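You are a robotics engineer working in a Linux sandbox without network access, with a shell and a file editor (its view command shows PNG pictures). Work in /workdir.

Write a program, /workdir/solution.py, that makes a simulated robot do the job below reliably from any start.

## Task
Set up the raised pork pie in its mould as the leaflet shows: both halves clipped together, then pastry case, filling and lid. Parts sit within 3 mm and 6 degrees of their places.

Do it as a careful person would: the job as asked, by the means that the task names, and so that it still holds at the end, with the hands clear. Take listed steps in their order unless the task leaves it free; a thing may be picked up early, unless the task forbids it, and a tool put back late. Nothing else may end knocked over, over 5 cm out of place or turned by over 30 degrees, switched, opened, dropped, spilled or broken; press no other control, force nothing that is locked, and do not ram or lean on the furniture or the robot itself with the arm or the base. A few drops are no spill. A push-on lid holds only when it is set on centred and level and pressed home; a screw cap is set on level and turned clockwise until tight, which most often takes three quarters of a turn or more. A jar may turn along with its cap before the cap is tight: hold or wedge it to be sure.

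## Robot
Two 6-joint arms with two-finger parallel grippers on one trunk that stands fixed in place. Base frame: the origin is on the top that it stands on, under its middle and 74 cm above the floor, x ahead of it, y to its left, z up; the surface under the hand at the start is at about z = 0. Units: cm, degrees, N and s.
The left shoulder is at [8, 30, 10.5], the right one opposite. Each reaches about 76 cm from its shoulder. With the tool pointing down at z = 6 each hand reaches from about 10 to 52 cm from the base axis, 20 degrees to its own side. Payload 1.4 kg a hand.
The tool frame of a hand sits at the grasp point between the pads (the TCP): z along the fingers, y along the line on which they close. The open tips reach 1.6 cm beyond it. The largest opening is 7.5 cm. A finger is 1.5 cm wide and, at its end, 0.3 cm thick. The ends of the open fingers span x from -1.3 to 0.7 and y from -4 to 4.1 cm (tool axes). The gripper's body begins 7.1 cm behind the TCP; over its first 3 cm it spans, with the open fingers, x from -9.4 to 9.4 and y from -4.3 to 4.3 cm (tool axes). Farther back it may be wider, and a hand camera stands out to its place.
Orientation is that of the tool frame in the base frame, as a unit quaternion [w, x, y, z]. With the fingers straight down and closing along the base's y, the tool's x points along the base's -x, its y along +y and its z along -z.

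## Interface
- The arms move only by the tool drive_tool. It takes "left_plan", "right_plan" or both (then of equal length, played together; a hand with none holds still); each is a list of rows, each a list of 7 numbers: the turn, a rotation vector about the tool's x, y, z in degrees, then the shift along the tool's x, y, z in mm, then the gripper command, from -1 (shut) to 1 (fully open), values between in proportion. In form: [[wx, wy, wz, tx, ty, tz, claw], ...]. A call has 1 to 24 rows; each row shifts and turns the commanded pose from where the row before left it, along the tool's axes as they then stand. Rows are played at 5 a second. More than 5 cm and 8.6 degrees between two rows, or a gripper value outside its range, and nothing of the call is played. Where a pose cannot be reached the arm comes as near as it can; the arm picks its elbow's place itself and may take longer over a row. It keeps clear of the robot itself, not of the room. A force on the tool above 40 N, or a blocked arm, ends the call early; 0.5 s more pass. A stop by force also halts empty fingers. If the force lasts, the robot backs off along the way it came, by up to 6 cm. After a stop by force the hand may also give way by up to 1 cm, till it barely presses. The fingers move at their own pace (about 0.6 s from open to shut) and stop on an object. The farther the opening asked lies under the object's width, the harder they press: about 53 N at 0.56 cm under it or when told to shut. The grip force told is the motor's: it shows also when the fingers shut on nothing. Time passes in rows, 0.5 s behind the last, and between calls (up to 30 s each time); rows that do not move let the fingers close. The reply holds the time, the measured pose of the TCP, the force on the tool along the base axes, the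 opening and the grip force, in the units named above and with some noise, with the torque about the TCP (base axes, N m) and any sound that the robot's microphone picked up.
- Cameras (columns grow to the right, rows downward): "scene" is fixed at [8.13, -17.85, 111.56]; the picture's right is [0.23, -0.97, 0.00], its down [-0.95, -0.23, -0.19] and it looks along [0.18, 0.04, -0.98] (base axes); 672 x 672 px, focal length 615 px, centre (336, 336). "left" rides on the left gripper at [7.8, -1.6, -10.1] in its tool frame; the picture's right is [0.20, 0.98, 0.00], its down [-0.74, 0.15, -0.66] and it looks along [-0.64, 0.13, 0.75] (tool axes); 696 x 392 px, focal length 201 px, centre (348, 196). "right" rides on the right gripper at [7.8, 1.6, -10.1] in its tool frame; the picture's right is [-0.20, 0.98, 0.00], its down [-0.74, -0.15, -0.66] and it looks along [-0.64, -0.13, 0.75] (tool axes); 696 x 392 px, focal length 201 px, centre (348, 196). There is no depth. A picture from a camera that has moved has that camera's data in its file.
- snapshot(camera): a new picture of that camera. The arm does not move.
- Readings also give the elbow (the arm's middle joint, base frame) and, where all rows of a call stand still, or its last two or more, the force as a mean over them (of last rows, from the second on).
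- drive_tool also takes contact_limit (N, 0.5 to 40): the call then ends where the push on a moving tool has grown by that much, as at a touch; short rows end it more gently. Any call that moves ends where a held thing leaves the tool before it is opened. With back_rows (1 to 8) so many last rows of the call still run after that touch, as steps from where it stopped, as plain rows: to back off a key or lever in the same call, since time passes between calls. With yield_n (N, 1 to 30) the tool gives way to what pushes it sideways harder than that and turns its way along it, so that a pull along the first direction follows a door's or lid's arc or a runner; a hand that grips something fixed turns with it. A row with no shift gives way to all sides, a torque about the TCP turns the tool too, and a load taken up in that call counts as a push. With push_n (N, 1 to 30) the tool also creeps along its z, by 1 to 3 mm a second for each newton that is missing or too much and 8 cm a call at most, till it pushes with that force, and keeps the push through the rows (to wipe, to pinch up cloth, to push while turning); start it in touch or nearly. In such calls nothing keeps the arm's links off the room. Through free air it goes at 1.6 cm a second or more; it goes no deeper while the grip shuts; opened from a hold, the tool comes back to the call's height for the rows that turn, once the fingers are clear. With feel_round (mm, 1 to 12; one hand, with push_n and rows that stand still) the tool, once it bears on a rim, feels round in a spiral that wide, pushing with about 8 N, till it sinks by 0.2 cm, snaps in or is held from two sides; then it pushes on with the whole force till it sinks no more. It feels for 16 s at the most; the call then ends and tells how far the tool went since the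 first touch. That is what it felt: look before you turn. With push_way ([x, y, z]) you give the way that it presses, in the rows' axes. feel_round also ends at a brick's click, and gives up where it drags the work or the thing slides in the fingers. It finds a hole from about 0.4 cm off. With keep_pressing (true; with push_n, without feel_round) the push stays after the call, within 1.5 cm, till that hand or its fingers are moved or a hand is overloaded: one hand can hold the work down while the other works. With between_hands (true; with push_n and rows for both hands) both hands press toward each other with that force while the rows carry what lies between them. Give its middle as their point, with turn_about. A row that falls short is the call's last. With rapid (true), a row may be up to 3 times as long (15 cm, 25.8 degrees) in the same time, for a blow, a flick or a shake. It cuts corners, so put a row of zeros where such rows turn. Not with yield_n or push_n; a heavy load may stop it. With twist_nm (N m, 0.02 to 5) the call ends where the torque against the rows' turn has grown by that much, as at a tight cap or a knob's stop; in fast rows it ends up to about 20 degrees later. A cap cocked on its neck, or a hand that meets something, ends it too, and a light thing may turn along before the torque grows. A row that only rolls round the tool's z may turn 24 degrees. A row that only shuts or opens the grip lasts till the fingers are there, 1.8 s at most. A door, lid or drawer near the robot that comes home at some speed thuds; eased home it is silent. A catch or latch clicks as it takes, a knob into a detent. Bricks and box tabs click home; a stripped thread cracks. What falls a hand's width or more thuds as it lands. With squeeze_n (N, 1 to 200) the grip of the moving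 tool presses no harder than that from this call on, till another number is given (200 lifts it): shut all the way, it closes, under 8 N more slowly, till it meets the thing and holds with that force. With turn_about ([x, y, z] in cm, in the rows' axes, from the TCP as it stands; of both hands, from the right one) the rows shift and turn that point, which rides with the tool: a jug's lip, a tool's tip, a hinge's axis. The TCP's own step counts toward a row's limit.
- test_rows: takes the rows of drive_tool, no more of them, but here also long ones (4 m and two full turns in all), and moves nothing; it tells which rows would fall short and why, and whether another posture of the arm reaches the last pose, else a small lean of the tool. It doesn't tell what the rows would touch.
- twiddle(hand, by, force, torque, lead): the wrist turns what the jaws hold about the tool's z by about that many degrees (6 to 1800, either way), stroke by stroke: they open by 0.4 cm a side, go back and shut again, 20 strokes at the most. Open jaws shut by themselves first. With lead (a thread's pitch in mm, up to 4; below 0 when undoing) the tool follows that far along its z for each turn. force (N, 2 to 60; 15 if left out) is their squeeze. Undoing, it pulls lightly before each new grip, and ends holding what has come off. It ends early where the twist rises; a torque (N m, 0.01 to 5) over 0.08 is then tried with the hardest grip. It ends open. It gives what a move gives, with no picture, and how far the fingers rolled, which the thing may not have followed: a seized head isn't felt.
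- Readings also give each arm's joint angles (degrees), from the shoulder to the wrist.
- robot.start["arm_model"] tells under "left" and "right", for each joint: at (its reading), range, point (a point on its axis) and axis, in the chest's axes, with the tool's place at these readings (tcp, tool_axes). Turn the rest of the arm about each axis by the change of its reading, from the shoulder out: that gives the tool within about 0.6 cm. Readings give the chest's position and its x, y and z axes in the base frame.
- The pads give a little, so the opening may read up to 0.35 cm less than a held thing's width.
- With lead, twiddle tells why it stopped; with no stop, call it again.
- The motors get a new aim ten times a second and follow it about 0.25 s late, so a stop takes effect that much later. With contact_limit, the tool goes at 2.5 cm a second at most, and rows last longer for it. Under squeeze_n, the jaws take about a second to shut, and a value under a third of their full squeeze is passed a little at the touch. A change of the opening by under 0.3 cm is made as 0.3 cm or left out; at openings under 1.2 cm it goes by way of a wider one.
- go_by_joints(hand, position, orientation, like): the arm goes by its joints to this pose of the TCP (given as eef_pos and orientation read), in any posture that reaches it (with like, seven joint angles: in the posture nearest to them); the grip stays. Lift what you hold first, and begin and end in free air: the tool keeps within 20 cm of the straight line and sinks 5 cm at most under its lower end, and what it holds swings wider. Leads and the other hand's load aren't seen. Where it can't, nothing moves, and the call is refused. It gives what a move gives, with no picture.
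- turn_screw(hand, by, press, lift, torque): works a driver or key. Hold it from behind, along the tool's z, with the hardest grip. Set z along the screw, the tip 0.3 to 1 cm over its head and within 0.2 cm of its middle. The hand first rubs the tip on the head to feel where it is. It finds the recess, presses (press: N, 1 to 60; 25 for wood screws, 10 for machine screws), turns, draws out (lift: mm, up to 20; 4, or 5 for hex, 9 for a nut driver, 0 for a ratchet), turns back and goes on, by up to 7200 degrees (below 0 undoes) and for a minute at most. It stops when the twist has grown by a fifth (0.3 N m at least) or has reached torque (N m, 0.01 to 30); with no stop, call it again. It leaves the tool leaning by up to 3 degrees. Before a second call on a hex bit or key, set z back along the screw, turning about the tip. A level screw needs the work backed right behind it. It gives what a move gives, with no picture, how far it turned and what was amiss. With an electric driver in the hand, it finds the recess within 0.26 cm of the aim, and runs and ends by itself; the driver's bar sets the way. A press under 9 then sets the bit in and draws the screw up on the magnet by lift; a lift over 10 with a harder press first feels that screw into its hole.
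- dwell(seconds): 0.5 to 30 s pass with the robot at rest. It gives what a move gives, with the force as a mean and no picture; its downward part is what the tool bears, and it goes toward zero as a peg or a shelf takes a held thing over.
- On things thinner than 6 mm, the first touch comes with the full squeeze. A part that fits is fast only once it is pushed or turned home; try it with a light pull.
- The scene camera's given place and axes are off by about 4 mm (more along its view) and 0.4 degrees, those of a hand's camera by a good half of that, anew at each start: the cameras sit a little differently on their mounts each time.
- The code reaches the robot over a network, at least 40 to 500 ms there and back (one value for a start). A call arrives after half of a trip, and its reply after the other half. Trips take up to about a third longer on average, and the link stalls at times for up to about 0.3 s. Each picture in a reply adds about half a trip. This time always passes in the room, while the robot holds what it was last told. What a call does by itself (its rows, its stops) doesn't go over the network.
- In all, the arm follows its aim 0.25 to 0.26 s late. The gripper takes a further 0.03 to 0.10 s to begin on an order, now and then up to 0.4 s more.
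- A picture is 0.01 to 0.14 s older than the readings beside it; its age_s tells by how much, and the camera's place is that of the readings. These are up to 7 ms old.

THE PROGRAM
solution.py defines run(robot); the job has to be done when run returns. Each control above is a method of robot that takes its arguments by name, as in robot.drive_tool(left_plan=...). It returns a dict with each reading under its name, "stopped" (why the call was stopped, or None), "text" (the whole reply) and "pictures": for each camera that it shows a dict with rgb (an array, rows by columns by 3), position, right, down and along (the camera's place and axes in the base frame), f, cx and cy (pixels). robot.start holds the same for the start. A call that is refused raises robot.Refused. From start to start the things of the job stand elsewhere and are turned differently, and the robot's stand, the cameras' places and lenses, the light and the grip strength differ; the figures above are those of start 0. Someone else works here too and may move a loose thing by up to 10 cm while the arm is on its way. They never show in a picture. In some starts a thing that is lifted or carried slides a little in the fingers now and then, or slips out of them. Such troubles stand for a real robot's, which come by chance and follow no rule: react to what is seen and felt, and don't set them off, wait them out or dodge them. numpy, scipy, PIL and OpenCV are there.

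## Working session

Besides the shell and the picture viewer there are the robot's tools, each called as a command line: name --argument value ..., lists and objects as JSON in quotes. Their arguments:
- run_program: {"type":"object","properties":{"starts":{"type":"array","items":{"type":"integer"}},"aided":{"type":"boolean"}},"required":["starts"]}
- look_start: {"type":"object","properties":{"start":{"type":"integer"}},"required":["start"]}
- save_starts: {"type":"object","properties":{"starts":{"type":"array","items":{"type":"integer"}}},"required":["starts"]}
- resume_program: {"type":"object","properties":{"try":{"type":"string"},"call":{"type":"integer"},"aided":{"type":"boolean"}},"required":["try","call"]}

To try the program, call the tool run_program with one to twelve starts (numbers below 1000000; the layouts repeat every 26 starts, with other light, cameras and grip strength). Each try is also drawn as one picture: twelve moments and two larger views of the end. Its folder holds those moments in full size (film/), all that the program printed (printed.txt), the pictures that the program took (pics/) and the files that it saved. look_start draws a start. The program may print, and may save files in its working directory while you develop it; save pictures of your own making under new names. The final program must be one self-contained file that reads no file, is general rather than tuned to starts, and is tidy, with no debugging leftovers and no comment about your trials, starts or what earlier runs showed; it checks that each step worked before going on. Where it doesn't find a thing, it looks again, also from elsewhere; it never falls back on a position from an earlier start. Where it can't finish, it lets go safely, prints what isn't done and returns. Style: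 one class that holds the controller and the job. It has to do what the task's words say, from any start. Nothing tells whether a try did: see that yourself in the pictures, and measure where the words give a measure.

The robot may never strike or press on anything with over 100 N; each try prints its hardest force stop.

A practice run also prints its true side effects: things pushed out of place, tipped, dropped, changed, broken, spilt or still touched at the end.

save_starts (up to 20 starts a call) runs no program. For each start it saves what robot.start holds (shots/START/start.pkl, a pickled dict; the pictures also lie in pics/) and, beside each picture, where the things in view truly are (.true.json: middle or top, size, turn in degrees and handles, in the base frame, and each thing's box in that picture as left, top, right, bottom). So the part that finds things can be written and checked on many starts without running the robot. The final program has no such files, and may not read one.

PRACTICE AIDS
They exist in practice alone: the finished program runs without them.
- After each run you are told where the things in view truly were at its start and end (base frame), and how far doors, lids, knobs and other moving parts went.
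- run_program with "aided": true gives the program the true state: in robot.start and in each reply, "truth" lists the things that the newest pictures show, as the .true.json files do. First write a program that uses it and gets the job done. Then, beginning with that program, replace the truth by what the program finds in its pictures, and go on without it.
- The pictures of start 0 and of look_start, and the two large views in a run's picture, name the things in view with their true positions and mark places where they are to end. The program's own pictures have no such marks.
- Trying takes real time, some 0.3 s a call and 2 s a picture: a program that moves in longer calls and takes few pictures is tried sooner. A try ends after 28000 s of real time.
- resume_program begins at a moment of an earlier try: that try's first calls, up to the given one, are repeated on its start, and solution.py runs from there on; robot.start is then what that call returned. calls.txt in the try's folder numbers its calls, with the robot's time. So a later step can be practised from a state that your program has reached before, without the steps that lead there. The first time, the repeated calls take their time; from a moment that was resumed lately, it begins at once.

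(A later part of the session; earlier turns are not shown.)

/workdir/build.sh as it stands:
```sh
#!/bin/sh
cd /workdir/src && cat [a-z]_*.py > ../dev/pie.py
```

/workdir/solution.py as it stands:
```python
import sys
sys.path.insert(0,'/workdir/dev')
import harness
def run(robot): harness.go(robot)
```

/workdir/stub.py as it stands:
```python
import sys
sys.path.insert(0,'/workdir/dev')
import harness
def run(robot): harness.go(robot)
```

```bash
cd /workdir; cat src/g_job.py; cat dev/harness.py; cat tools/sum.sh tools/log.sh
```

```text
    # ------------------------------------------------------------ handling

    def pick(self, part):
        """Takes a part and lifts it, and gives the take; or finds it in its place after all."""
        take = self.choose_take(part)
        for _ in range(4):
            hand, hover = self.lookout(part, take)
            self.park(self.other(hand))
            hand.opening = 7.5
            self.travel(hand, hover)
            self.inspect(hand, part)
            if self.misfit(part)[0] < 1 and self.is_seated(hand, part):
                return None
            take = self.choose_take(part)
            if not take:
                self.give_up_on(part, 'cannot be reached')
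            gap, angle = apart(hover, self.lookout(part, take)[1])
            if take.hand is hand and gap < 3.5 and angle < 35:
                break
        else:
            raise Setback(f'the {part.kind.name} keeps moving')
        hand.opening = take.grip.opening
        self.tried_grips.append(take.grip)
        for height in (3, 0):
            goal = within_reach(hand.arm, self.backed_off(part.pose @ take.on_part, height), 0)
            self.glide(hand, goal, pace=1.2)
            before = part.pose
            self.look(hand, self.on_its_own(part))
            if part.support < SURE or apart(before, part.pose)[0] > 1:
                raise Setback(f'the {part.kind.name} is not where it was')
        self.settle(hand, part.pose @ take.on_part, (0.2, 0.2))
        self.look(hand, self.on_its_own(part))
        self.close_on(hand, part, take.grip)
        self.glide(hand, within_reach(hand.arm, self.backed_off(hand.pose, 3), 0), pace=0.8)
        self.look(hand)
        return take

    def close_on(self, hand, part, grip):
        """Shuts the fingers, which centre the part between them, and checks their width."""
        sort = part.kind
        off = inv(hand.pose) @ part.pose @ grip.pose
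        self.set_fingers(hand, 0, rows=8, squeeze_n=sort.squeeze)
        if not 0.75 * grip.width < hand.width < grip.width + 0.45:
            raise Setback(f'the fingers missed the {sort.name}')
        hand.part, hand.grip, hand.support, hand.held_width = part, grip, 0, hand.width
        ratio = (hand.width + 0.08) / grip.width if sort.squeeze < 10 else 1
        hand.mesh = squashed(sort.mesh, grip.pose[:3, 1], ratio)
        hand.sunk = hand.bumped = False
        hand.hold = hand.grasp = (frame(off[:3, 3] * (1, 0, 1), rotvec(off) * (0, 1, 0))
                                  @ inv(grip.pose))

    def let_go(self, hand, extra=1.2):
        """Opens the fingers a little round the part; higher up, if a rim is in their way."""
        part = hand.part
        part.pose = hand.pose @ hand.hold
        part.stood, part.fell = apply(part.pose, part.kind.mesh.middle * (1, 1, 0)), None
        hand.part, opening = None, min(max(hand.width, hand.grip.width) + extra, 7.5)
        self.set_fingers(hand, opening, rows=3)
        for _ in range(3):
            if hand.width < opening - 0.35:
                self.set_fingers(hand, hand.width - 0.4, rows=3)
                self.dip(hand, -0.6)
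                self.set_fingers(hand, opening, rows=3)

    def line_up(self, hand, goal, tolerance, away=UP, moves=6):
        """Steers the tool to the pose that `goal` gives, looking after each move."""
        for _ in range(moves):
            if norm(self.misses(hand, hand.pose, goal(), tolerance)).max() < 1:
                return
            if norm(self.misses(hand, hand.pose, goal(), (0.5, 0.5))).max() > 1:
                self.glide(hand, goal(), pace=0.8)
            else:
                self.settle(hand, goal(), tolerance, away)
            self.watch_mould(hand)
        if norm(self.misses(hand, hand.pose, goal(), tolerance)).max() > 4:
            raise Setback(f'the {hand.part.kind.name} cannot be lined up')

    def height_over(self, hand, goal):
        """How far the held part's foot is above where it would be with the tool at the goal."""
        return (self.key_points(hand, hand.pose) - self.key_points(hand, goal))[:4, 2].mean()

    def put_aside(self, hand):
        """Stands the held part on the board, to be taken in another way, or else puts it back."""
        part = hand.part
        release = self.good_stopover(part, hand, hand.grip, hand.hold)
        if release is None:
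            release = part.pose
        self.travel(hand, within_reach(hand.arm, shift(z=2.5) @ release @ inv(hand.hold)))
        self.look(hand)
        self.glide(hand, within_reach(hand.arm, shift(z=0.7) @ release @ inv(hand.hold), 0), pace=0.6)
        self.look(hand)
        points = apply(hand.pose @ hand.hold, part.kind.points)
        by_its_ends = abs(hand.pose[2, 1]) > 0.6
        gap = 0.15 if by_its_ends else 0.3 if part.kind is FILLING else -0.05
        self.dip(hand, (points[:, 2] - self.ground(points)).min() - gap)
        if by_its_ends:
            self.let_go(hand, 0.7)
            self.glide(hand, within_reach(hand.arm, self.drawn_back(hand.pose), 0), pace=0.4)
        else:
            self.let_go(hand)
        part.pose = self.at_rest(part.kind, levelled(part.pose, 0) if tilt(part.pose) < 45 else part.pose)
        self.glide(hand, within_reach(hand.arm, shift(z=3.5) @ hand.pose), pace=1)

    def slide_in(self, hand, tool):
        """Feels for the plate beside a half's place, then swings the half in by the wrist."""
        outward = (tool() @ hand.hold)[:3, 1]
        self.line_up(hand, lambda: self.short_of(hand, tool(z=0.6), -0.7 * outward, WRIST),
                     (0.25, 0.15), outward + UP)
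        self.dip(hand, self.height_over(hand, tool()) + 0.25)
        floor = self.height_over(hand, tool())
        self.dip(hand, -0.2)
        for press in (0.05, 0.15, 0.25):
            goal = tool(y=-press - 0.1 * len(self.placed(HALF)), z=floor + 0.2)
            self.nudge(hand, self.best_turn(hand, goal, (0.1, 0.5), [WRIST]), outward, free=False)
            self.watch_mould(hand)
            flanges = apply(inv(tool() @ hand.hold) @ hand.pose @ hand.hold, [(6, 0, 0), (-6, 0, 0)])
            if flanges[:, 1].max() < 0.13 and abs(flanges[:, 0].mean()) < 0.2:
                break
        self.dip(hand, max(0.1, self.height_over(hand, tool(z=floor)) + 0.05))

    def lower_in(self, hand, tool):
        """Finds the mouth of the held part's place with a short dip, then takes it down."""
        sort = hand.part.kind
        out, probe = 0.25 * (sort is CLIP), sort.mouth - 0.6
        for x, y in ((0, 0), (0, 0), (0.12, 0), (-0.12, 0), (0, 0.1), (0, -0.1)):
            self.line_up(hand, lambda: self.short_of(hand, tool(out + x, y, sort.mouth), -0.6 * UP,
                                                     SHOULDER), (sort.leeway, 0.2))
            self.dip(hand, self.height_over(hand, tool(z=probe)))
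            hand.bumped = True
            self.watch_mould(hand)
            if self.height_over(hand, tool(z=probe)) < 0.3:
                break
            self.dip(hand, -0.7)
            self.watch_mould(hand)
        else:
            raise Setback(f'the {sort.name} does not go in')
        hand.sunk = True
        for height in np.linspace(probe, sort.drop, 1 + round((probe - sort.drop) / 1.8))[1:]:
            self.glide(hand, tool(out, 0, height), pace=0.4, free=False)
            self.watch_mould(hand)
            if self.height_over(hand, tool(z=height)) > 0.5:
                raise Setback(f'the {sort.name} sticks on its way down')

    def push_home(self, hand):
        """Brings a clip that is on its flanges to its place, and the flanges with it."""
        def goal(z):
            return self.place_near(CLIP, hand.pose @ hand.hold) @ shift(-0.08, 0, z) @ inv(hand.hold)

        self.line_up(hand, lambda: goal(0.2), (0.12, 0.2), moves=3)
        self.dip(hand, self.height_over(hand, goal(-0.05)))

    def seat(self, hand, planned):
        """Puts the held part in its place."""
        part, sort = hand.part, hand.part.kind

        def seat():
            return min(self.seats(part), key=lambda seat: apart(seat, planned)[1])

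        def tool(x=0.0, y=0.0, z=0.0):
            return seat() @ shift(x, y, z) @ inv(hand.hold)

        def above():
            return within_reach(hand.arm, tool(y=1.1, z=6.4) if sort is HALF else tool(z=sort.mouth + 1.5))

        self.travel(hand, above())
        self.watch_mould(hand, anew=True)
        if self.base.support < SURE:
            self.inspect(hand, self.base)
            self.travel(hand, above())
            self.watch_mould(hand, anew=True)
        self.line_up(hand, above, (0.4, 0.5) if sort is HALF else (1, 1))
        if sort is HALF:
            self.slide_in(hand, tool)
        else:
            self.lower_in(hand, tool)
        if sort is CLIP:
            self.push_home(hand)
        elif sort in (CASE, FILLING):
            self.line_up(hand, lambda: tool(z=sort.drop), (0.12, 0.2), moves=3)
        self.let_go(hand)
        part.pose = levelled(part.pose, seat()[2, 3])
        self.glide(hand, within_reach(hand.arm, self.backed_off(hand.pose, 4), 0), pace=1)
        if not self.is_seated(hand, part):
            raise Setback('the {} is {:.1f} cm and {:.0f} degrees off its place'.format(
                sort.name, *self.misfit(part)))

    def is_seated(self, hand, part):
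        """Looks at a part that has been let go near its place; counts it as placed if it is."""
        sort = part.kind
        view = self.look(hand, ([self.base], FLAT, [NEAR]))
        self.focus(view, [part])
        place = self.place_near(sort, part.pose)
        starts = [levelled(part.pose, place[2, 3]), place]
        starts += [place @ shift(x, y) for x, y in ((0.3, 0), (-0.3, 0), (0, 0.3), (0, -0.3))]
        down = max((rated_fit(view, sort, start, FLAT, 0.2) for start in starts),
                   key=lambda found: found.support)
        perched = max((rated_fit(view, sort, shift(z=up) @ down.pose, LOOSE, 0.4)
                       for up in (0.7, 1.5, 2.5)), key=lambda found: found.support)
        found = perched if perched.support > max(1.3 * down.support, SURE) else down
        part.pose, part.support = found.pose, found.support
        if found.support < 0.2:
            raise Setback(f'the {sort.name} has not stayed in its place')
        gap, angle = self.misfit(part)
        can_be_bettered = sort in (HALF, CLIP, LID) and part.tries < 5
        if gap < (0.25 if can_be_bettered else 0.5) and angle < (4.5 if can_be_bettered else 14):
            part.placed, self.tried_grips = True, []
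        return part.placed

    # ------------------------------------------------------------ the steps

    def get_bearings(self):
        """Finds the board roughly, to move the arms clear of it, and then again in full view."""
        view = self.scene_view(anew=True)
        for hand in self.hands:
            self.choose_berth(hand, view)
            self.park(hand)
        self.scene_view(anew=True)

    def survey(self):
        for hand in self.hands:
            self.park(hand)
        self.take_stock(self.scene_view())

    def hunt(self, part):
        """Looks for a missing part with the arms elsewhere: from above, and from the hands."""
        for hand, bearing in itertools.product(self.hands, (50, 0, -50)):
            self.park(self.other(hand))
            self.travel(hand, within_reach(hand.arm, shift(z=4) @ self.beside_foot(hand, bearing)))
            self.take_stock(self.scene_view())
            if part.pose is None:
                found = self.search(self.look(hand), part, hand.pose[:3, 3], 25)
                part.pose = found.pose if found and found.rating >= 0.4 else None
            if part.pose is not None:
                return
        self.mirages.clear()
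        raise Setback(f'the {part.kind.name} is not in sight')

    def to_do(self):
        return [part for part in self.parts if not part.placed]

    def step(self):
        """Takes the next part to its place, or to where it can be taken there from."""
        for hand in self.hands:
            if hand.part:
                self.put_aside(hand)
        self.survey()
        if not self.to_do():
            return
        part = self.to_do()[0]
        for each in (self.base, part):
            if each.pose is None:
                self.hunt(each)
        take = self.pick(part)
        if take and take.seat is not None:
            self.seat(take.hand, take.seat)

    def back_off(self):
        """Lifts the hands clear after a setback."""
        for hand in self.hands:
            if hand.part and hand.width < hand.held_width - 0.15:
                hand.part.pose, hand.part = None, None
            if not hand.part and hand.opening == 0:
                self.set_fingers(hand, hand.width + 1.2)
            if hand.pose[2, 3] < 14:
                way = UP if abs(hand.pose[2, 1]) > 0.6 else self.way_out(hand.pose)
                lifted = frame((6 if hand.part else 4) * way) @ hand.pose
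                self.glide(hand, within_reach(hand.arm, lifted, 0), pace=0.8)
            hand.sunk = False

    def clear_away(self):
        """Leaves the hands empty and out of the way."""
        for hand in self.hands:
            if hand.part:
                self.put_aside(hand)
        self.survey()

    def attempt(self, action):
        """Does something; after a setback, backs off and gives False."""
        try:
            action()
            return True
        except Setback as setback:
            print(f'Setback: {setback}.')
            if action != self.back_off:
                self.attempt(self.back_off)
            return False

    def run(self):
        any(self.attempt(self.get_bearings) for _ in range(3))
        while self.board is not None and self.to_do() and self.to_do()[0].tries < 10:
            self.to_do()[0].tries += 1
            self.attempt(self.step)
        if self.board is not None:
            any(self.attempt(self.clear_away) for _ in range(3))
        left = ', '.join(part.kind.name for part in self.to_do())
        print(f'Not in place: {left}.' if left else 'The pie is set up.')


def run(robot):
    PieMaker(robot).run()
"""dev only: records replies, logs what the controller does, saves overlays."""
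import pickle,traceback,time,os,zlib
from dbg import *
import pie
class Rec:
    def __init__(s,robot):s.r=robot;s.start=robot.start;s.Refused=robot.Refused;s.calls=[];s.truth=robot.start.get('truth');s.last=robot.start
    def __getattr__(s,n):
        def f(**k):
            r=getattr(s.r,n)(**k);s.calls.append((n,k,r));s.truth=r.get('truth') or s.truth
            if 'clock' in r:s.last=r
            return r
        return f
class Replay:
    class Refused(Exception):pass
    def __init__(s,path):s.start,s.log=pickle.load(open(path,'rb'));s.i=0
    def __getattr__(s,n):
        def f(**k):
            if s.i>=len(s.log):raise SystemExit('end of log')
            m,k0,r=s.log[s.i];s.i+=1
            if m!=n or k.get('camera')!=k0.get('camera'):raise SystemExit(f'diverged at {s.i}')
            return r
        return f
def f6(T):return '[%.2f %.2f %.2f|%.1f %.1f %.1f]'%(*T[:3,3],*rotvec(T))
def nm(p):return p.kind.name.split()[1]
class Dev(pie.PieMaker):
    def __init__(s,robot,out='.'):
        s.out=out;s.f=open(out+'/dev.log','w');s.depth=0;s.n=0;s.states=[];os.makedirs(out+'/ov',exist_ok=True);super().__init__(robot)
    def say(s,*a):print('%3d'%len(s.robot.calls),' '*s.depth,*a,file=s.f,flush=True)
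    def save(s,v,items,text):
        k=len(s.robot.calls);cv2.imwrite(f'{s.out}/ov/{k:03d}.jpg',draw(v,items,2,None,f'{k} {text}')[...,::-1],[1,92])
    def look(s,hand,*stages):
        before=hand.pose;s.view=None;watched=[p for ps,*_ in stages for p in ps];g=hand.part and hand.grasp
        try:return super().look(hand,*stages)
        finally:
            v=s.view;t=f'look {hand.side[0]} fix {norm(hand.pose[:3,3]-before[:3,3]):.2f} brd {s.bs:.2f}';T=s.robot.truth
            def err(kind,pose):
                e=T and vs_truth(s,pie.Record(kind=kind,pose=pose),T)
                return ' e(%.1f %.1f %.1f %.0f %d/%d)'%(*e[0],e[1],*e[2]) if e else ''
            items=[(BOARD,s.board,(0,255,255))]+[(p.kind.mesh,p.pose) for p in watched if p.pose is not None]
            if hand.part:
                t+=f' held {hand.support:.2f} at {f6(inv(s.base.pose)@hand.pose@hand.hold)}{err(hand.part.kind,hand.pose@hand.hold)} Fz{hand.force[2]}';items.append((hand.mesh,hand.pose@hand.hold,(0,0,255)))
                if hand.grasp is not g:t+=' SLID'+f6(hand.grasp@inv(g))
            for p in watched:
                if p.pose is None:continue
                q=inv(s.base.pose if p.placed else s.board)@p.pose
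                t+=f' {nm(p)} {getattr(p,"support",0):.2f}/{getattr(p,"shown",0):.1f}[%.2f %.2f %.1f]'%(*q[:2,3],heading(q))+(err(p.kind,p.pose) if not hand.part and p is watched[-1] else '')
            s.say(t)
            if v is not None:s.save(v,items,'')
            s.states.append(dict(call=len(s.robot.calls),side=hand.side,cam=hand.pose@hand.mount,tool=hand.pose,width=hand.width,board=s.board,held=hand.part and (nm(hand.part),hand.pose@hand.hold),grasp=g,parts=[(nm(p),p.pose,p.placed) for p in s.standing()]))
    def snapshot(s,c):s.view=super().snapshot(c);return s.view
    bs=0
    def register(s,*a,**k):r=super().register(*a,**k);s.bs=r.support;return r
    def inspect(s,hand,part):
        r=super().inspect(hand,part);e=s.robot.truth and vs_truth(s,part,s.robot.truth)
        s.say('inspect',nm(part),'%.2f'%r.rating,f6(inv(s.board)@part.pose),'e(%.1f %.1f %.1f %.0f %d/%d)'%(*e[0],e[1],*e[2]) if e else '');s.save(s.view,[(BOARD,s.board,(0,255,255)),(part.kind.mesh,part.pose)],'inspect');return r
    def take_stock(s,v):
        super().take_stock(v);t=[]
        for p in [s.base]+s.parts:
            if p.placed:continue
            e=p.pose is not None and s.robot.truth and vs_truth(s,p,s.robot.truth)
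            if p.pose is None:t.append(nm(p)+' MISSING')
            elif e and (norm(e[0])>1.4 or abs(e[1])>8 or abs(e[2][0]-e[2][1])>9):t.append(f'{nm(p)} off {e[0].round(0)} {e[1]:.0f} {e[2]}')
        s.say('stock',*t);s.save(v,[(BOARD,s.board,(0,255,255))]+[(p.kind.mesh,p.pose) for p in s.standing()],'stock')
    def choose_take(s,part):
        t=super().choose_take(part)
        if not t:s.say('take',nm(part),'NONE');return t
        s.say('take',nm(part),t.hand.side,'%.1f'%t.cost,f6(t.on_part@POINTING_DOWN),'aside' if t.seat is None else '',joints_for(t.hand.arm,part.pose@t.on_part).round());return t
    def nudge(s,hand,turn,*a,**k):
        r=hand.read;super().nudge(hand,turn,*a,**k);s.say(' nudge',' '.join('J%d %.2f(%+.2f)'%(i+1,turn[i],hand.read[i]-r[i]-turn[i]) for i in range(6) if turn[i] or abs(hand.read[i]-r[i])>.15))
    def glide(s,hand,*goals,**k):
        super().glide(hand,*goals,**k);s.say(' glide',hand.side[0],len(goals),goals[-1][:3,3].round(),'miss',hand.pose[:3,3]-goals[-1][:3,3])
    def set_fingers(s,hand,o,*a,**k):
        super().set_fingers(hand,o,*a,**k);s.say('fingers',round(o,2),'->',hand.width,s.robot.last[hand.side+'_grasp_force'],'N')
    def back_off(s):
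        import sys;s.say('SETBACK',sys.exc_info()[1]);super().back_off()
    def check_stay(s,v,part):
        s.focus(v,[part]);a=rated_fit(v,part.kind,part.pose,FLAT,.2).support;b=s.search(v,part,part.pose[:3,3],14) if a<.55 else None
        s.say(' stay',nm(part),'%.2f'%a,b and '%.2f at %.1f'%(b.rating,norm(apply(b.pose-part.pose,part.kind.centre))));super().check_stay(v,part)
    def is_seated(s,hand,part):
        try:return super().is_seated(hand,part)
        finally:s.save(s.view,[(p.kind.mesh,p.pose) for p in(s.base,part) if p.pose is not None],'seated');s.say('SEATED',nm(part),part.placed,'s%.2f'%getattr(part,'support',0),'%.2f %.1f'%s.misfit(part),f6(inv(s.base.pose)@part.pose),'TRUE',true_on_base(s.robot.truth))
    def play(s,hand,aims,**k):
        super().play(hand,aims,**k)
        for line in s.robot.last['text'].split('\n'):
            if any(w in line.lower() for w in('sound','heard','microphone','short','click','thud')):s.say('!!',line[:200])
def go(robot,out='.',main=None):
    r=Rec(robot);m=Dev(r,out)
    try:main(m) if main else m.run()
    except Exception as e:
        m.say(traceback.format_exc());print('FAILED',repr(e)[:300])
    finally:
        if not isinstance(robot,Replay):pickle.dump((r.start,r.calls),open(out+'/calls.pkl','wb'))
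        pickle.dump(m.states,open(out+'/states.pkl','wb'))
#!/bin/sh
# sum.sh RUNNO : setbacks and seats of each try
for d in /workdir/runs/$1*/; do echo "== $(basename $d) $(tail -1 $d/dev.log | cut -c1-4)"; grep -h "SETBACK\|SEATED\|Error\|!!\|stock .*\(MISS\|off\)" $d/dev.log | sed 's/  */ /g; s/SEATED \([a-z]*\) True/\1/; s/-0\.0\([] |)]\)/0\1/g; s/0\.0\([] |)]\)/0\1/g;s/\([^0-9]\)0\./\1./g; s/a move was stopped: stopped in//; s/; the commanded pose.*//;s/array//g' | awk '{ if ($0 ~ /TRUE/ && $2!="lid") { n=substr($2,1,3); if ($2=="SEATED") n=substr($3,1,3); split($0,a,"TRUE"); s=""; r=a[2]; while (match(r, n "\\([^)]*\\)")) { s=s " " substr(r,RSTART+3,RLENGTH-3); r=substr(r,RSTART+RLENGTH)}; print a[1] "T" s } else print }' | cut -c1-${W:-220}; done
#!/bin/sh
# log.sh run from to : compact log
awk -v a=${2:-0} -v b=${3:-99999} '$1>=a && $1<=b' runs/$1*/dev.log | grep -v "${SKIP:-glide\|nudge\|stay}" | sed 's/look \([rl]\) fix/\1/; s/ brd//; s/  */ /g; s/-0\.0\([] |)]\)/0\1/g; s/0\.0\([] |)]\)/0\1/g;s/\([^0-9]\)0\./\1./g' | cut -c1-${W:-200}
```

```bash
cd /workdir; ./build.sh; python3 -c "import sys;sys.path.insert(0,'dev');import pie;print('ok')"; cp stub.py solution.py
```

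```text
ok
```

run_program --starts '[1,2,10,3]' --aided true

```text
start 1: the program ran to its end; ended at 3055 s after 504 calls; force stops 0; side effects: none; picture: runs/026_start1/film.png
truly, at the start (base frame, cm): mould half middle [26.0, 23.8, 3.9], turned 76.0 degrees; mould half middle [40.5, 0.3, 4.1], turned 128.0 degrees; mould clip middle [19.5, 11.0, 4.3], turned -90.0 degrees; mould clip middle [19.5, -15.0, 4.3], turned -90.0 degrees; pastry case middle [41.2, -16.7, 4.3], turned 64.0 degrees; pork filling middle [37.9, -26.0, 3.6], turned 6.0 degrees; pastry lid middle [28.5, -22.0, 3.7], turned -90.0 degrees; mould base middle [29.0, -2.0, 1.9], turned -90.0 degrees; red prep board middle [29.0, -2.0, 1.8], turned -90.0 degrees; pork pie leaflet middle [57.8, -1.2, 13.3], turned -88.0 degrees
truly, at the end (base frame, cm): mould half middle [30.7, -1.9, 4.4], turned -91.0 degrees; mould half middle [27.3, -1.9, 4.4], turned 90.0 degrees; mould clip middle [29.0, -8.3, 4.6], turned -91.0 degrees; mould clip middle [29.1, 4.2, 4.6], turned 90.0 degrees; pastry case middle [29.0, -1.8, 5.0], turned 90.0 degrees; pastry lid middle [28.9, -1.8, 8.6], turned -89.0 degrees
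Setback: the pastry lid is 0.3 cm and 1 degrees off its place.
Setback: the pastry lid is not where it was.
Setback: the pastry lid is not in sight.
Setback: the pastry lid is not in sight.
Setback: the pastry lid is not in sight.
Setback: the pastry lid is not in sight.
Setback: the pastry lid is not in sight.
Setback: the pastry lid is not in sight.
Setback: the pastry lid is not in sight.
Setback: the pastry lid is not in sight.
Not in place: pastry lid.

start 2: the program ran to its end; ended at 1606 s after 448 calls; force stops 0; side effects: none; picture: runs/026_start2/film.png
truly, at the start (base frame, cm): mould half middle [25.6, -2.9, 4.1], turned 14.0 degrees; mould half middle [39.4, -14.7, 4.1], turned -178.0 degrees; mould clip middle [19.5, -14.0, 4.3], turned -90.0 degrees; mould clip middle [19.5, -40.0, 4.3], turned -90.0 degrees; pastry case middle [40.7, -39.8, 4.3], turned 7.0 degrees; pork filling middle [11.6, -42.1, 2.3], turned 89.0 degrees; pastry lid middle [28.5, -47.0, 3.7], turned -90.0 degrees; mould base middle [29.0, -27.0, 1.9], turned -90.0 degrees; red prep board middle [29.0, -27.0, 1.8], turned -90.0 degrees
truly, at the end (base frame, cm): mould half middle [27.4, -26.8, 4.4], turned 88.0 degrees; mould half middle [30.8, -27.0, 4.4], turned -92.0 degrees; mould clip middle [28.8, -33.1, 4.6], turned -92.0 degrees; mould clip middle [29.3, -20.8, 4.6], turned 88.0 degrees; pastry case middle [28.9, -26.9, 5.0], turned 88.0 degrees; pork filling middle [28.8, -26.8, 4.8], turned -94.0 degrees; pastry lid middle [29.0, -27.0, 8.6], turned -92.0 degrees
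Setback: a move was stopped: stopped in row 5 (right hand): the held thing left the tool; the commanded pose is now the measured one.
Setback: the mould clip cannot be lined up.
Setback: the pork filling cannot be reached.
Setback: the pork filling is not in sight.
Setback: a move was stopped: stopped in row 11 (right hand): the held thing left the tool; the commanded pose is now the measured one.
The pie is set up.

start 10: the program ran to its end; ended at 788 s after 295 calls; force stops 0; side effects: gm clip1 is still touched; picture: runs/026_start10/film.png
truly, at the start (base frame, cm): mould half middle [36.4, -1.0, 3.8], turned -69.0 degrees; mould half middle [42.8, -20.6, 4.1], turned 98.0 degrees; mould clip middle [19.5, -14.0, 4.3], turned -90.0 degrees; mould clip middle [19.5, -40.0, 4.3], turned -90.0 degrees; pastry case middle [41.2, -49.1, 4.3], turned -179.0 degrees; pork filling middle [19.3, -47.2, 3.6], turned 91.0 degrees; pastry lid middle [28.5, -47.0, 3.7], turned -90.0 degrees; mould base middle [29.0, -27.0, 1.9], turned -90.0 degrees; red prep board middle [29.0, -27.0, 1.8], turned -90.0 degrees
truly, at the end (base frame, cm): mould half middle [31.2, -26.9, 4.4], turned -92.0 degrees; mould half middle [27.1, -27.0, 4.4], turned 94.0 degrees; mould clip middle [34.1, -18.9, 16.5], turned -91.0 degrees; pastry case middle [37.5, -46.2, 4.3], turned 180.0 degrees; pork filling middle [19.3, -47.2, 3.6], turned 91.0 degrees; pastry lid middle [28.5, -47.0, 3.7], turned -90.0 degrees; mould base middle [29.0, -27.0, 1.9], turned -90.0 degrees; red prep board middle [29.0, -27.0, 1.8], turned -90.0 degrees; pork pie leaflet middle [60.0, -36.7, 13.3], turned -88.0 degrees
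Setback: the mould half is 0.3 cm and 1 degrees off its place.
Setback: a move was stopped: stopped in row 13 (right hand): the held thing left the tool; the commanded pose is now the measured one.
Setback: the mould clip sticks on its way down.
Setback: the mould clip does not go in.
Setback: there is no clear way.
Setback: there is no clear way.
Setback: there is no clear way.
Setback: there is no clear way.
Setback: there is no clear way.
Setback: there is no clear way.
Setback: there is no clear way.
Setback: there is no clear way.
Setback: there is no clear way.
Setback: there is no clear way.
Setback: there is no clear way.
Not in place: mould clip, pastry case, pork filling, pastry lid.

start 3: the program ran to its end; ended at 1304 s after 238 calls; force stops 0; side effects: none; picture: runs/026_start3/film.png
truly, at the start (base frame, cm): mould half middle [25.1, 0.3, 4.1], turned -43.0 degrees; mould half middle [38.7, -3.2, 4.1], turned -92.0 degrees; mould clip middle [24.5, -9.0, 4.3], turned -90.0 degrees; mould clip middle [24.5, -35.0, 4.3], turned -90.0 degrees; pastry case middle [44.9, -34.2, 4.3], turned -161.0 degrees; pork filling middle [25.6, -52.3, 2.7], turned 173.0 degrees; pastry lid middle [33.5, -42.0, 3.7], turned -90.0 degrees; mould base middle [34.0, -22.0, 1.9], turned -90.0 degrees; red prep board middle [34.0, -22.0, 1.8], turned -90.0 degrees; pork pie leaflet middle [62.4, -24.7, 13.3], turned -87.0 degrees
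truly, at the end (base frame, cm): mould half middle [35.7, -22.0, 4.4], turned -90.0 degrees; mould half middle [32.3, -21.9, 4.4], turned 90.0 degrees; mould clip middle [34.0, -28.0, 4.6], turned -89.0 degrees; mould clip middle [24.5, -35.0, 4.3], turned -90.0 degrees; pastry case middle [44.9, -34.2, 4.3], turned -161.0 degrees; pork filling middle [25.6, -52.4, 2.7], turned 174.0 degrees; pastry lid middle [33.5, -42.0, 3.7], turned -90.0 degrees
Setback: the mould clip keeps moving.
The mould clip has left its place.
Setback: the mould clip cannot be reached.
Setback: the mould clip cannot be reached.
Setback: the mould clip is not where it was.
Setback: the mould clip cannot be reached.
Setback: the mould clip cannot be reached.
Setback: the mould clip cannot be reached.
Setback: the mould clip is not where it was.
Setback: the mould clip cannot be reached.
Setback: the mould clip is not where it was.
Setback: the mould clip is not in sight.
Not in place: mould clip, mould clip, pastry case, pork filling, pastry lid.
```

```bash
cd /workdir; tools/sum.sh 026 | head -90
```

```text
== 026_start1 504 
 37 half s.28 .22 0 [-.22 -.02 .30|0 0 0] T (0 .15 0 -3/0)
 74 half s.43 .13 .5 [-.11 -.04 .30|0 -.1 179.5] T (0 .25 0 -1/0) (.1 .05 0 1/0)
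113 clip s.60 .19 1.2 [6.34 -.04 .30|0 0 -1.2] T (.15 0 0 -1/0)
182 clip s.58 .13 .6 [-6.12 .13 .30|0 0 -179.4] T (.15 0 0 -1/0) (.05 .1 0 0/0)
233 case s.66 .17 .8 [-.16 -.06 .70|0 0 179.2] T (-.2 -.1 0 -1/0)
276 filling s.43 .41 .8 [-.41 -.00 1.20|0 .1 -179.2] T (-.3 0 .1 1/0)
304 SEATED lid False s.56 .25 1.2 [-.21 -.14 5.60|0 0 1.2] T (-.2 -.1 .1 1/0)
304 SETBACK the pastry lid is .3 cm and 1 degrees off its place
310 SETBACK the pastry lid is not where it was
313 stock lid MISSING
315 stock lid MISSING
318 stock lid MISSING
321 stock lid MISSING
326 stock lid MISSING
329 stock lid MISSING
332 stock lid MISSING
333 SETBACK the pastry lid is not in sight
336 stock lid MISSING
339 stock lid MISSING
342 stock lid MISSING
345 stock lid MISSING
350 stock lid MISSING
353 stock lid MISSING
356 stock lid MISSING
357 SETBACK the pastry lid is not in sight
360 stock lid MISSING
363 stock lid MISSING
366 stock lid MISSING
369 stock lid MISSING
374 stock lid MISSING
377 stock lid MISSING
380 stock lid MISSING
381 SETBACK the pastry lid is not in sight
384 stock lid MISSING
387 stock lid MISSING
390 stock lid MISSING
393 stock lid MISSING
398 stock lid MISSING
401 stock lid MISSING
404 stock lid MISSING
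405 SETBACK the pastry lid is not in sight
408 stock lid MISSING
411 stock lid MISSING
414 stock lid MISSING
417 stock lid MISSING
422 stock lid MISSING
425 stock lid MISSING
428 stock lid MISSING
429 SETBACK the pastry lid is not in sight
432 stock lid MISSING
435 stock lid MISSING
438 stock lid MISSING
441 stock lid MISSING
446 stock lid MISSING
449 stock lid MISSING
452 stock lid MISSING
453 SETBACK the pastry lid is not in sight
456 stock lid MISSING
459 stock lid MISSING
462 stock lid MISSING
465 stock lid MISSING
470 stock lid MISSING
473 stock lid MISSING
476 stock lid MISSING
477 SETBACK the pastry lid is not in sight
480 stock lid MISSING
483 stock lid MISSING
486 stock lid MISSING
489 stock lid MISSING
494 stock lid MISSING
497 stock lid MISSING
500 stock lid MISSING
501 SETBACK the pastry lid is not in sight
504 stock lid MISSING
== 026_start10 295 
 37 SEATED half False s.45 .27 1.0 [.24 .01 .30|0 0 -1.0] T (.1 -.05 0 -1/0)
 37 SETBACK the mould half is .3 cm and 1 degrees off its place
 46 half s.46 .04 1.6 [-.00 -.00 .30|.1 -.1 -1.6] T (.1 -.05 0 -1/0)
 61 SETBACK  row 13 (right hand): the held thing left the tool
 99 half s.38 .20 2.6 [.20 .16 .30|-.1 -.1 177.4] T (.2 .55 0 -1/0) (.3 .35 .3 -1/4)
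178 clip s.34 .14 2.5 [6.02 -.03 .30|0 0 2.5] T (-.25 .2 0 -3/0)
214 SETBACK the mould clip sticks on its way down
294 SETBACK the mould clip does not go in
295 SETBACK there is no clear way
295 SETBACK there is no clear way
295 SETBACK there is no clear way
295 SETBACK there is no clear way
295 SETBACK there is no clear way
295 SETBACK there is no clear way
```

```bash
cd /workdir; awk '$1>=225 && $1<=313' runs/026_start1/dev.log | grep -v "stay" | sed 's/look \([rl]\) fix/\1/; s/ brd//; s/  */ /g; s/-0\.0\([] |)]\)/0\1/g; s/0\.0\([] |)]\)/0\1/g;s/\([^0-9]\)0\./\1./g' | cut -c1-230; ls runs/026_start1/ov | tail -90 | head -40 | tr '\n' ' '
```

```text
225 glide r 1 [30. -3. 9.] miss [.03 .12 .21]
226 r .06 .91 held .64 at [-.25 -.00 2.05|.6 -.1 179.3] e(0 0 0 0 0/1) Fz-.7 SLID[-.00 .00 -.00|0 0 0] base .70/.5[.01 -.01 .1] half .34/.3[-.16 -.07 .2] half .51/.4[-.08 -.05 178.7]
227 nudge J2 .39(-.12) J3 .00(+.24) J4 .17(+.03)
228 nudge J4 -.26(-.31) J5 .00(-.22)
229 nudge J4 .28(-.20)
230 r .07 .91 held .63 at [-.19 -.08 1.76|.4 .3 179.3] e(0 0 .1 0 0/0) Fz-.6 SLID[.00 .00 -.00|0 0 0] base .70/.5[.03 -.02 .1] half .32/.3[-.17 -.07 .1] half .50/.4[-.07 -.06 178.7]
231 fingers 7.2 -> 7.19 .1 N
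232 glide r 1 [30. -3. 13.] miss [.14 .13 .16]
233 r .10 .90 base .73/.5[.02 -.02 0] e(0 0 -.1 -0 0/0)
233 SEATED case True s.66 .17 .8 [-.16 -.06 .70|0 0 179.2] TRUE hal(-.1 .05 0 -1/0) hal(-.1 -.05 0 0/0) cli(.15 0 0 -1/0) cli(.05 .1 0 0/0) cas(-.2 -.1 0 -1/0)
236 glide r 2 [-11. -51. 16.] miss [ .31 -.21 .24]
237 stock
237 take filling right 2.2 [-.49 .00 4.20|0 -20 0] [ 6. 5. 115. 40. -. -.]
239 glide r 2 [ 38. -27. 12.] miss [ . -.12 .08]
240 r .84 .86
240 inspect filling .69 [23.92 8.52 1.90|-.9 .2 95.7] e(-.4 .1 .4 -0 1/0)
240 take filling right 2.2 [-.49 .00 4.20|0 -20 0] [ 7. 5. 114. 42. 1. .]
241 glide r 1 [ 38. -26. 9.] miss [ .02 -.08 -.15]
242 r .07 .86 filling .71/1.0[23.90 8.45 95.8] e(-.4 .1 .4 -0 1/0)
243 glide r 1 [ 38. -26. 6.] miss [ .06 -.03 -.09]
244 r .14 .86 filling .74/1.0[23.87 8.37 95.4] e(-.5 .2 .4 -1 1/0)
245 r .01 .87 filling .74/1.0[23.87 8.36 95.3] e(-.5 .2 .4 -1 1/0)
246 fingers 0 -> 4.38 7.4 N
247 glide r 1 [ 38. -26. 9.] miss [-.19 . -.33]
248 r .04 .88 held .65 at [23.83 8.16 3.08|-1.4 .5 95.5] e(-.5 .2 .5 -1 1/1) Fz-2.0 SLID[.00 .00 .00|0 0 0]
251 glide r 4 [30. -3. 14.] miss [-.27 -.16 -.02]
252 r 1.19 .90 held .57 at [1.20 .20 7.44|-.8 -1.4 179.6] e(0 -.2 0 -1 1/0) Fz-1.4 SLID[.00 .00 -.00|0 0 0] base .76/.6[-.02 -.02 0] half .35/.3[-.18 -.08 .1] half .48/.4[-.07 -.06 178.8] case .58/.4[-.16 -.05 179.2]
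253 glide r 1 [30. -3. 14.] miss [-.03 -.09 -.03]
254 r .05 .87 held .61 at [.01 -.12 7.78|.1 .7 179.0] e(0 -.2 0 -1 0/1) Fz-1.5 SLID[.00 -.00 -.00|0 0 0] base .72/.5[.01 -.02 0] half .39/.3[-.18 -.08 .1] half .49/.4[-.07 -.06 178.8] case .65/.5[-.17 -.05 179.2]
255 glide r 1 [30. -3. 13.] miss [-. .02 -.17]
256 r .04 .90 held .66 at [-.09 -.02 6.67|.2 -.5 179.4] e(0 -.2 0 -2 0/1) Fz-.1 SLID[.00 -.00 .00|0 0 0] base .74/.5[.04 -.04 .2] half .40/.3[-.18 -.08 .1] half .41/.4[-.07 -.06 178.8] case .67/.5[-.17 -.05 179.2]
257 nudge J2 -.38(-.39) J3 .00(+.56) J4 .00(-.85)
258 nudge J4 .28(-.70)
259 nudge J2 -.18(+.17) J4 .66(+.34)
260 r .03 .90 held .64 at [-.05 -.06 6.87|.8 -1.0 179.4] e(0 -.2 0 -2 1/1) Fz-1.9 SLID[.00 -.00 .00|0 0 0] base .71/.5[.03 -.02 .3] half .38/.3[-.18 -.10 0] half .47/.4[-.07 -.06 178.7] case .67/.5[-.17 -.05 179.2]
261 nudge J2 1.95(-.36) J3 .00(+.41) J4 .00(-.39)
262 r .03 .90 held .56 at [.01 -.15 5.76|-1.3 .8 179.9] e(0 -.2 0 -1 1/2) Fz-1.4 SLID[.00 -.00 .00|0 0 0] base .75/.5[.04 -.01 -.2] half .40/.3[-.18 -.10 .1] half .42/.4[-.06 -.06 178.8] case .67/.5[-.18 -.05 179.3]
263 glide r 1 [30. -3. 10.] miss [-.09 -.06 -.05]
264 r .03 .91 held .59 at [.01 -.21 3.82|-1.1 1.4 179.6] e(0 -.2 .1 -1 1/1) Fz1.1 SLID[.00 -.00 .00|0 0 0] base .70/.5[.04 -.01 0] half .42/.3[-.19 -.09 .1] half .47/.4[-.05 -.06 178.8] case .67/.4[-.17 -.05 179.3]
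265 nudge J2 .00(-.34) J3 .00(+.57) J4 -.39(-.02) J5 .19(-.34) J6 .00(-.24)
266 nudge J3 -.41(+.39) J5 .00(+.34)
267 nudge J1 .00(+.27) J4 -.41(-.33) J5 -.44(+.20) J6 .00(+.31)
268 r .03 .91 held .56 at [-.22 -.01 3.88|.2 .4 179.7] e(0 -.2 0 -1 0/1) Fz-1.1 SLID[.00 -.00 .00|0 0 0] base .72/.5[.04 -.01 0] half .37/.3[-.20 -.10 0] half .43/.4[-.05 -.08 178.7] case .46/.4[-.17 -.03 179.4]
269 nudge J1 .00(-.18) J4 .21(-.22) J5 .26(-.31) J6 .00(-.18)
270 nudge J2 .00(-.20) J3 .00(+.22) J4 .31(-.35)
271 r .07 .91 held .57 at [-.19 -.05 3.84|.1 .5 179.7] e(0 -.1 0 -1 0/1) Fz-1.2 SLID[.00 .00 .00|0 0 0] base .71/.5[.06 -.02 .1] half .41/.3[-.19 -.10 .1] half .47/.4[-.05 -.08 178.8] case .46/.4[-.17 -.02 179.4]
272 nudge J4 .00(+.16) J5 .28(-.18)
273 r .06 .91 held .58 at [-.13 -.06 3.84|-.1 .3 179.6] e(0 -.2 .1 -1 0/1) Fz-1.6 SLID[.00 -.00 .00|0 0 0] base .71/.5[.08 -.01 .1] half .39/.3[-.19 -.10 .1] half .49/.4[-.06 -.08 178.8] case .47/.4[-.17 -.02 179.4]
274 fingers 5.74 -> 5.79 .1 N
275 glide r 1 [30. -3. 14.] miss [-.06 .07 -.09]
276 r .06 .91 base .72/.5[.05 -.02 .1] e(0 0 -.1 0 0/0)
276 SEATED filling True s.43 .41 .8 [-.41 -.00 1.20|0 .1 -179.2] TRUE hal(-.1 .05 0 -1/0) hal(-.1 -.05 0 0/0) cli(.15 0 0 -1/0) cli(-.05 .1 0 0/0) cas(-.3 0 0 0/0) fil(-.3 0 .1 1/0)
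279 glide r 2 [-11. -51. 16.] miss [ .31 -.12 .3 ]
280 stock
280 take lid right 2.0 [.25 -.43 3.18|10.5 -6.0 119.6] [ 18. -4. 124. 51. -2. -12.]
282 glide r 3 [ 29. -23. 11.] miss [ .04 -.05 .18]
283 r 1.18 .89
283 inspect lid .60 [19.96 -.53 2.30|0 0 0] e(0 0 0 0 0/0)
283 take lid right 2.0 [.25 -.43 3.18|10.5 -6.0 119.6] [ 18. -4. 124. 51. -2. -12.]
284 glide r 1 [ 29. -23. 8.] miss [ .02 -.09 -.1 ]
285 r .14 .87 lid .56/1.0[19.97 -.52 0] e(0 0 0 0 0/0)
286 glide r 1 [ 29. -23. 5.] miss [ .01 -.03 -.15]
287 r .10 .86 lid .56/.9[19.94 -.49 0] e(0 .1 0 0 0/0)
288 r .01 .86 lid .54/.9[19.94 -.49 0] e(0 .1 0 -0 0/0)
289 fingers 0 -> 1.65 3.9 N
290 glide r 1 [ 29. -23. 8.] miss [ . -.08 -.05]
291 r .15 .87 held .51 at [20.07 -.42 3.65|.4 -.3 .4] e(.1 -.1 0 -1 0/1) Fz-.6 SLID[.00 -.00 .00|0 0 0]
293 glide r 4 [29. -3. 12.] miss [ .01 -.15 .02]
294 r .38 .88 held .53 at [.62 -.50 8.02|.2 .6 1.7] e(.1 -.2 -.1 -1 1/1) Fz-1.4 SLID[.04 .00 .25|0 0 0] base .87/.6[-.04 .05 0] half .47/.1[-.19 -.10 .1] half .56/.7[-.06 -.09 178.9] case .49/.3[-.16 -.02 179.4]
295 glide r 1 [29. -3. 12.] miss [-.01 -.13 .01]
296 r .06 .90 held .54 at [.02 -.03 6.92|1.0 .4 0] e(0 -.2 -.1 -1 1/1) Fz0 SLID[.00 -.00 -.00|0 0 0] base .86/.6[-.04 .05 0] half .33/.1[-.19 -.10 .1] half .53/.7[-.07 -.09 178.9] case .53/.4[-.17 -.01 179.4]
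297 nudge J4 -.25(-.16) J6 .51(-.04)
298 nudge J4 .20(-.09)
299 r .06 .90 held .52 at [-.15 .01 6.81|1.0 .5 -.6] e(.1 -.2 -.1 -2 1/1) Fz-.5 SLID[-.00 -.00 -.00|0 0 0] base .86/.6[-.06 .04 0] half .38/.1[-.19 -.10 .1] half .51/.7[-.05 -.08 178.9] case .53/.4[-.19 -.02 179.5]
300 nudge J2 1.83(+.05) J4 .00(+.21) J6 .00(-.16)
301 r .05 .90 held .49 at [-.00 -.07 5.69|-.8 -1.4 .4] e(.1 -.2 -.1 -1 2/2) Fz-.8 SLID[-.00 .00 -.00|0 0 0] base .86/.6[-.07 .04 .1] half .45/.1[-.19 -.10 .1] half .53/.7[-.05 -.08 178.9] case .60/.2[-.19 -.04 179.5]
302 fingers 3.1 -> 3.15 .1 N
303 glide r 1 [29. -3. 15.] miss [ .02 -.06 .19]
304 r .09 .90 base .89/.6[-.07 .02 .1] e(0 .1 -.1 0 0/0)
304 SEATED lid False s.56 .25 1.2 [-.21 -.14 5.60|0 0 1.2] TRUE hal(-.1 .05 0 -1/0) hal(-.1 -.05 0 0/0) cli(.15 0 0 -1/0) cli(-.05 .1 0 0/0) cas(-.2 0 0 0/0) fil(-.3 0 .1 1/0) lid(-.2 -.1 .1 1/0)
304 SETBACK the pastry lid is .3 cm and 1 degrees off its place
306 glide r 2 [-11. -51. 16.] miss [ .21 -.32 .08]
307 stock
307 take lid right 2.2 [.25 -.43 3.20|20.9 -12.1 118.6] [50. 11. 97. 53. 6. 18.]
309 glide r 2 [29. -3. 16.] miss [.13 .04 .06]
310 r .72 .88
310 SETBACK the pastry lid is not where it was
312 glide r 2 [-11. -51. 16.] miss [ .32 -.2 .02]
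313 stock lid MISSING
340.jpg 342.jpg 343.jpg 345.jpg 346.jpg 350.jpg 351.jpg 353.jpg 354.jpg 356.jpg 357.jpg 360.jpg 363.jpg 364.jpg 366.jpg 367.jpg 369.jpg 370.jpg 374.jpg 375.jpg 377.jpg 378.jpg 380.jpg 381.jpg 384.jpg 387.jpg 388.jpg 390.jpg 391.jpg 393.jpg 394.jpg 398.jpg 399.jpg 401.jpg 402.jpg 404.jpg 405.jpg 408.jpg 411.jpg 412.jpg 
```

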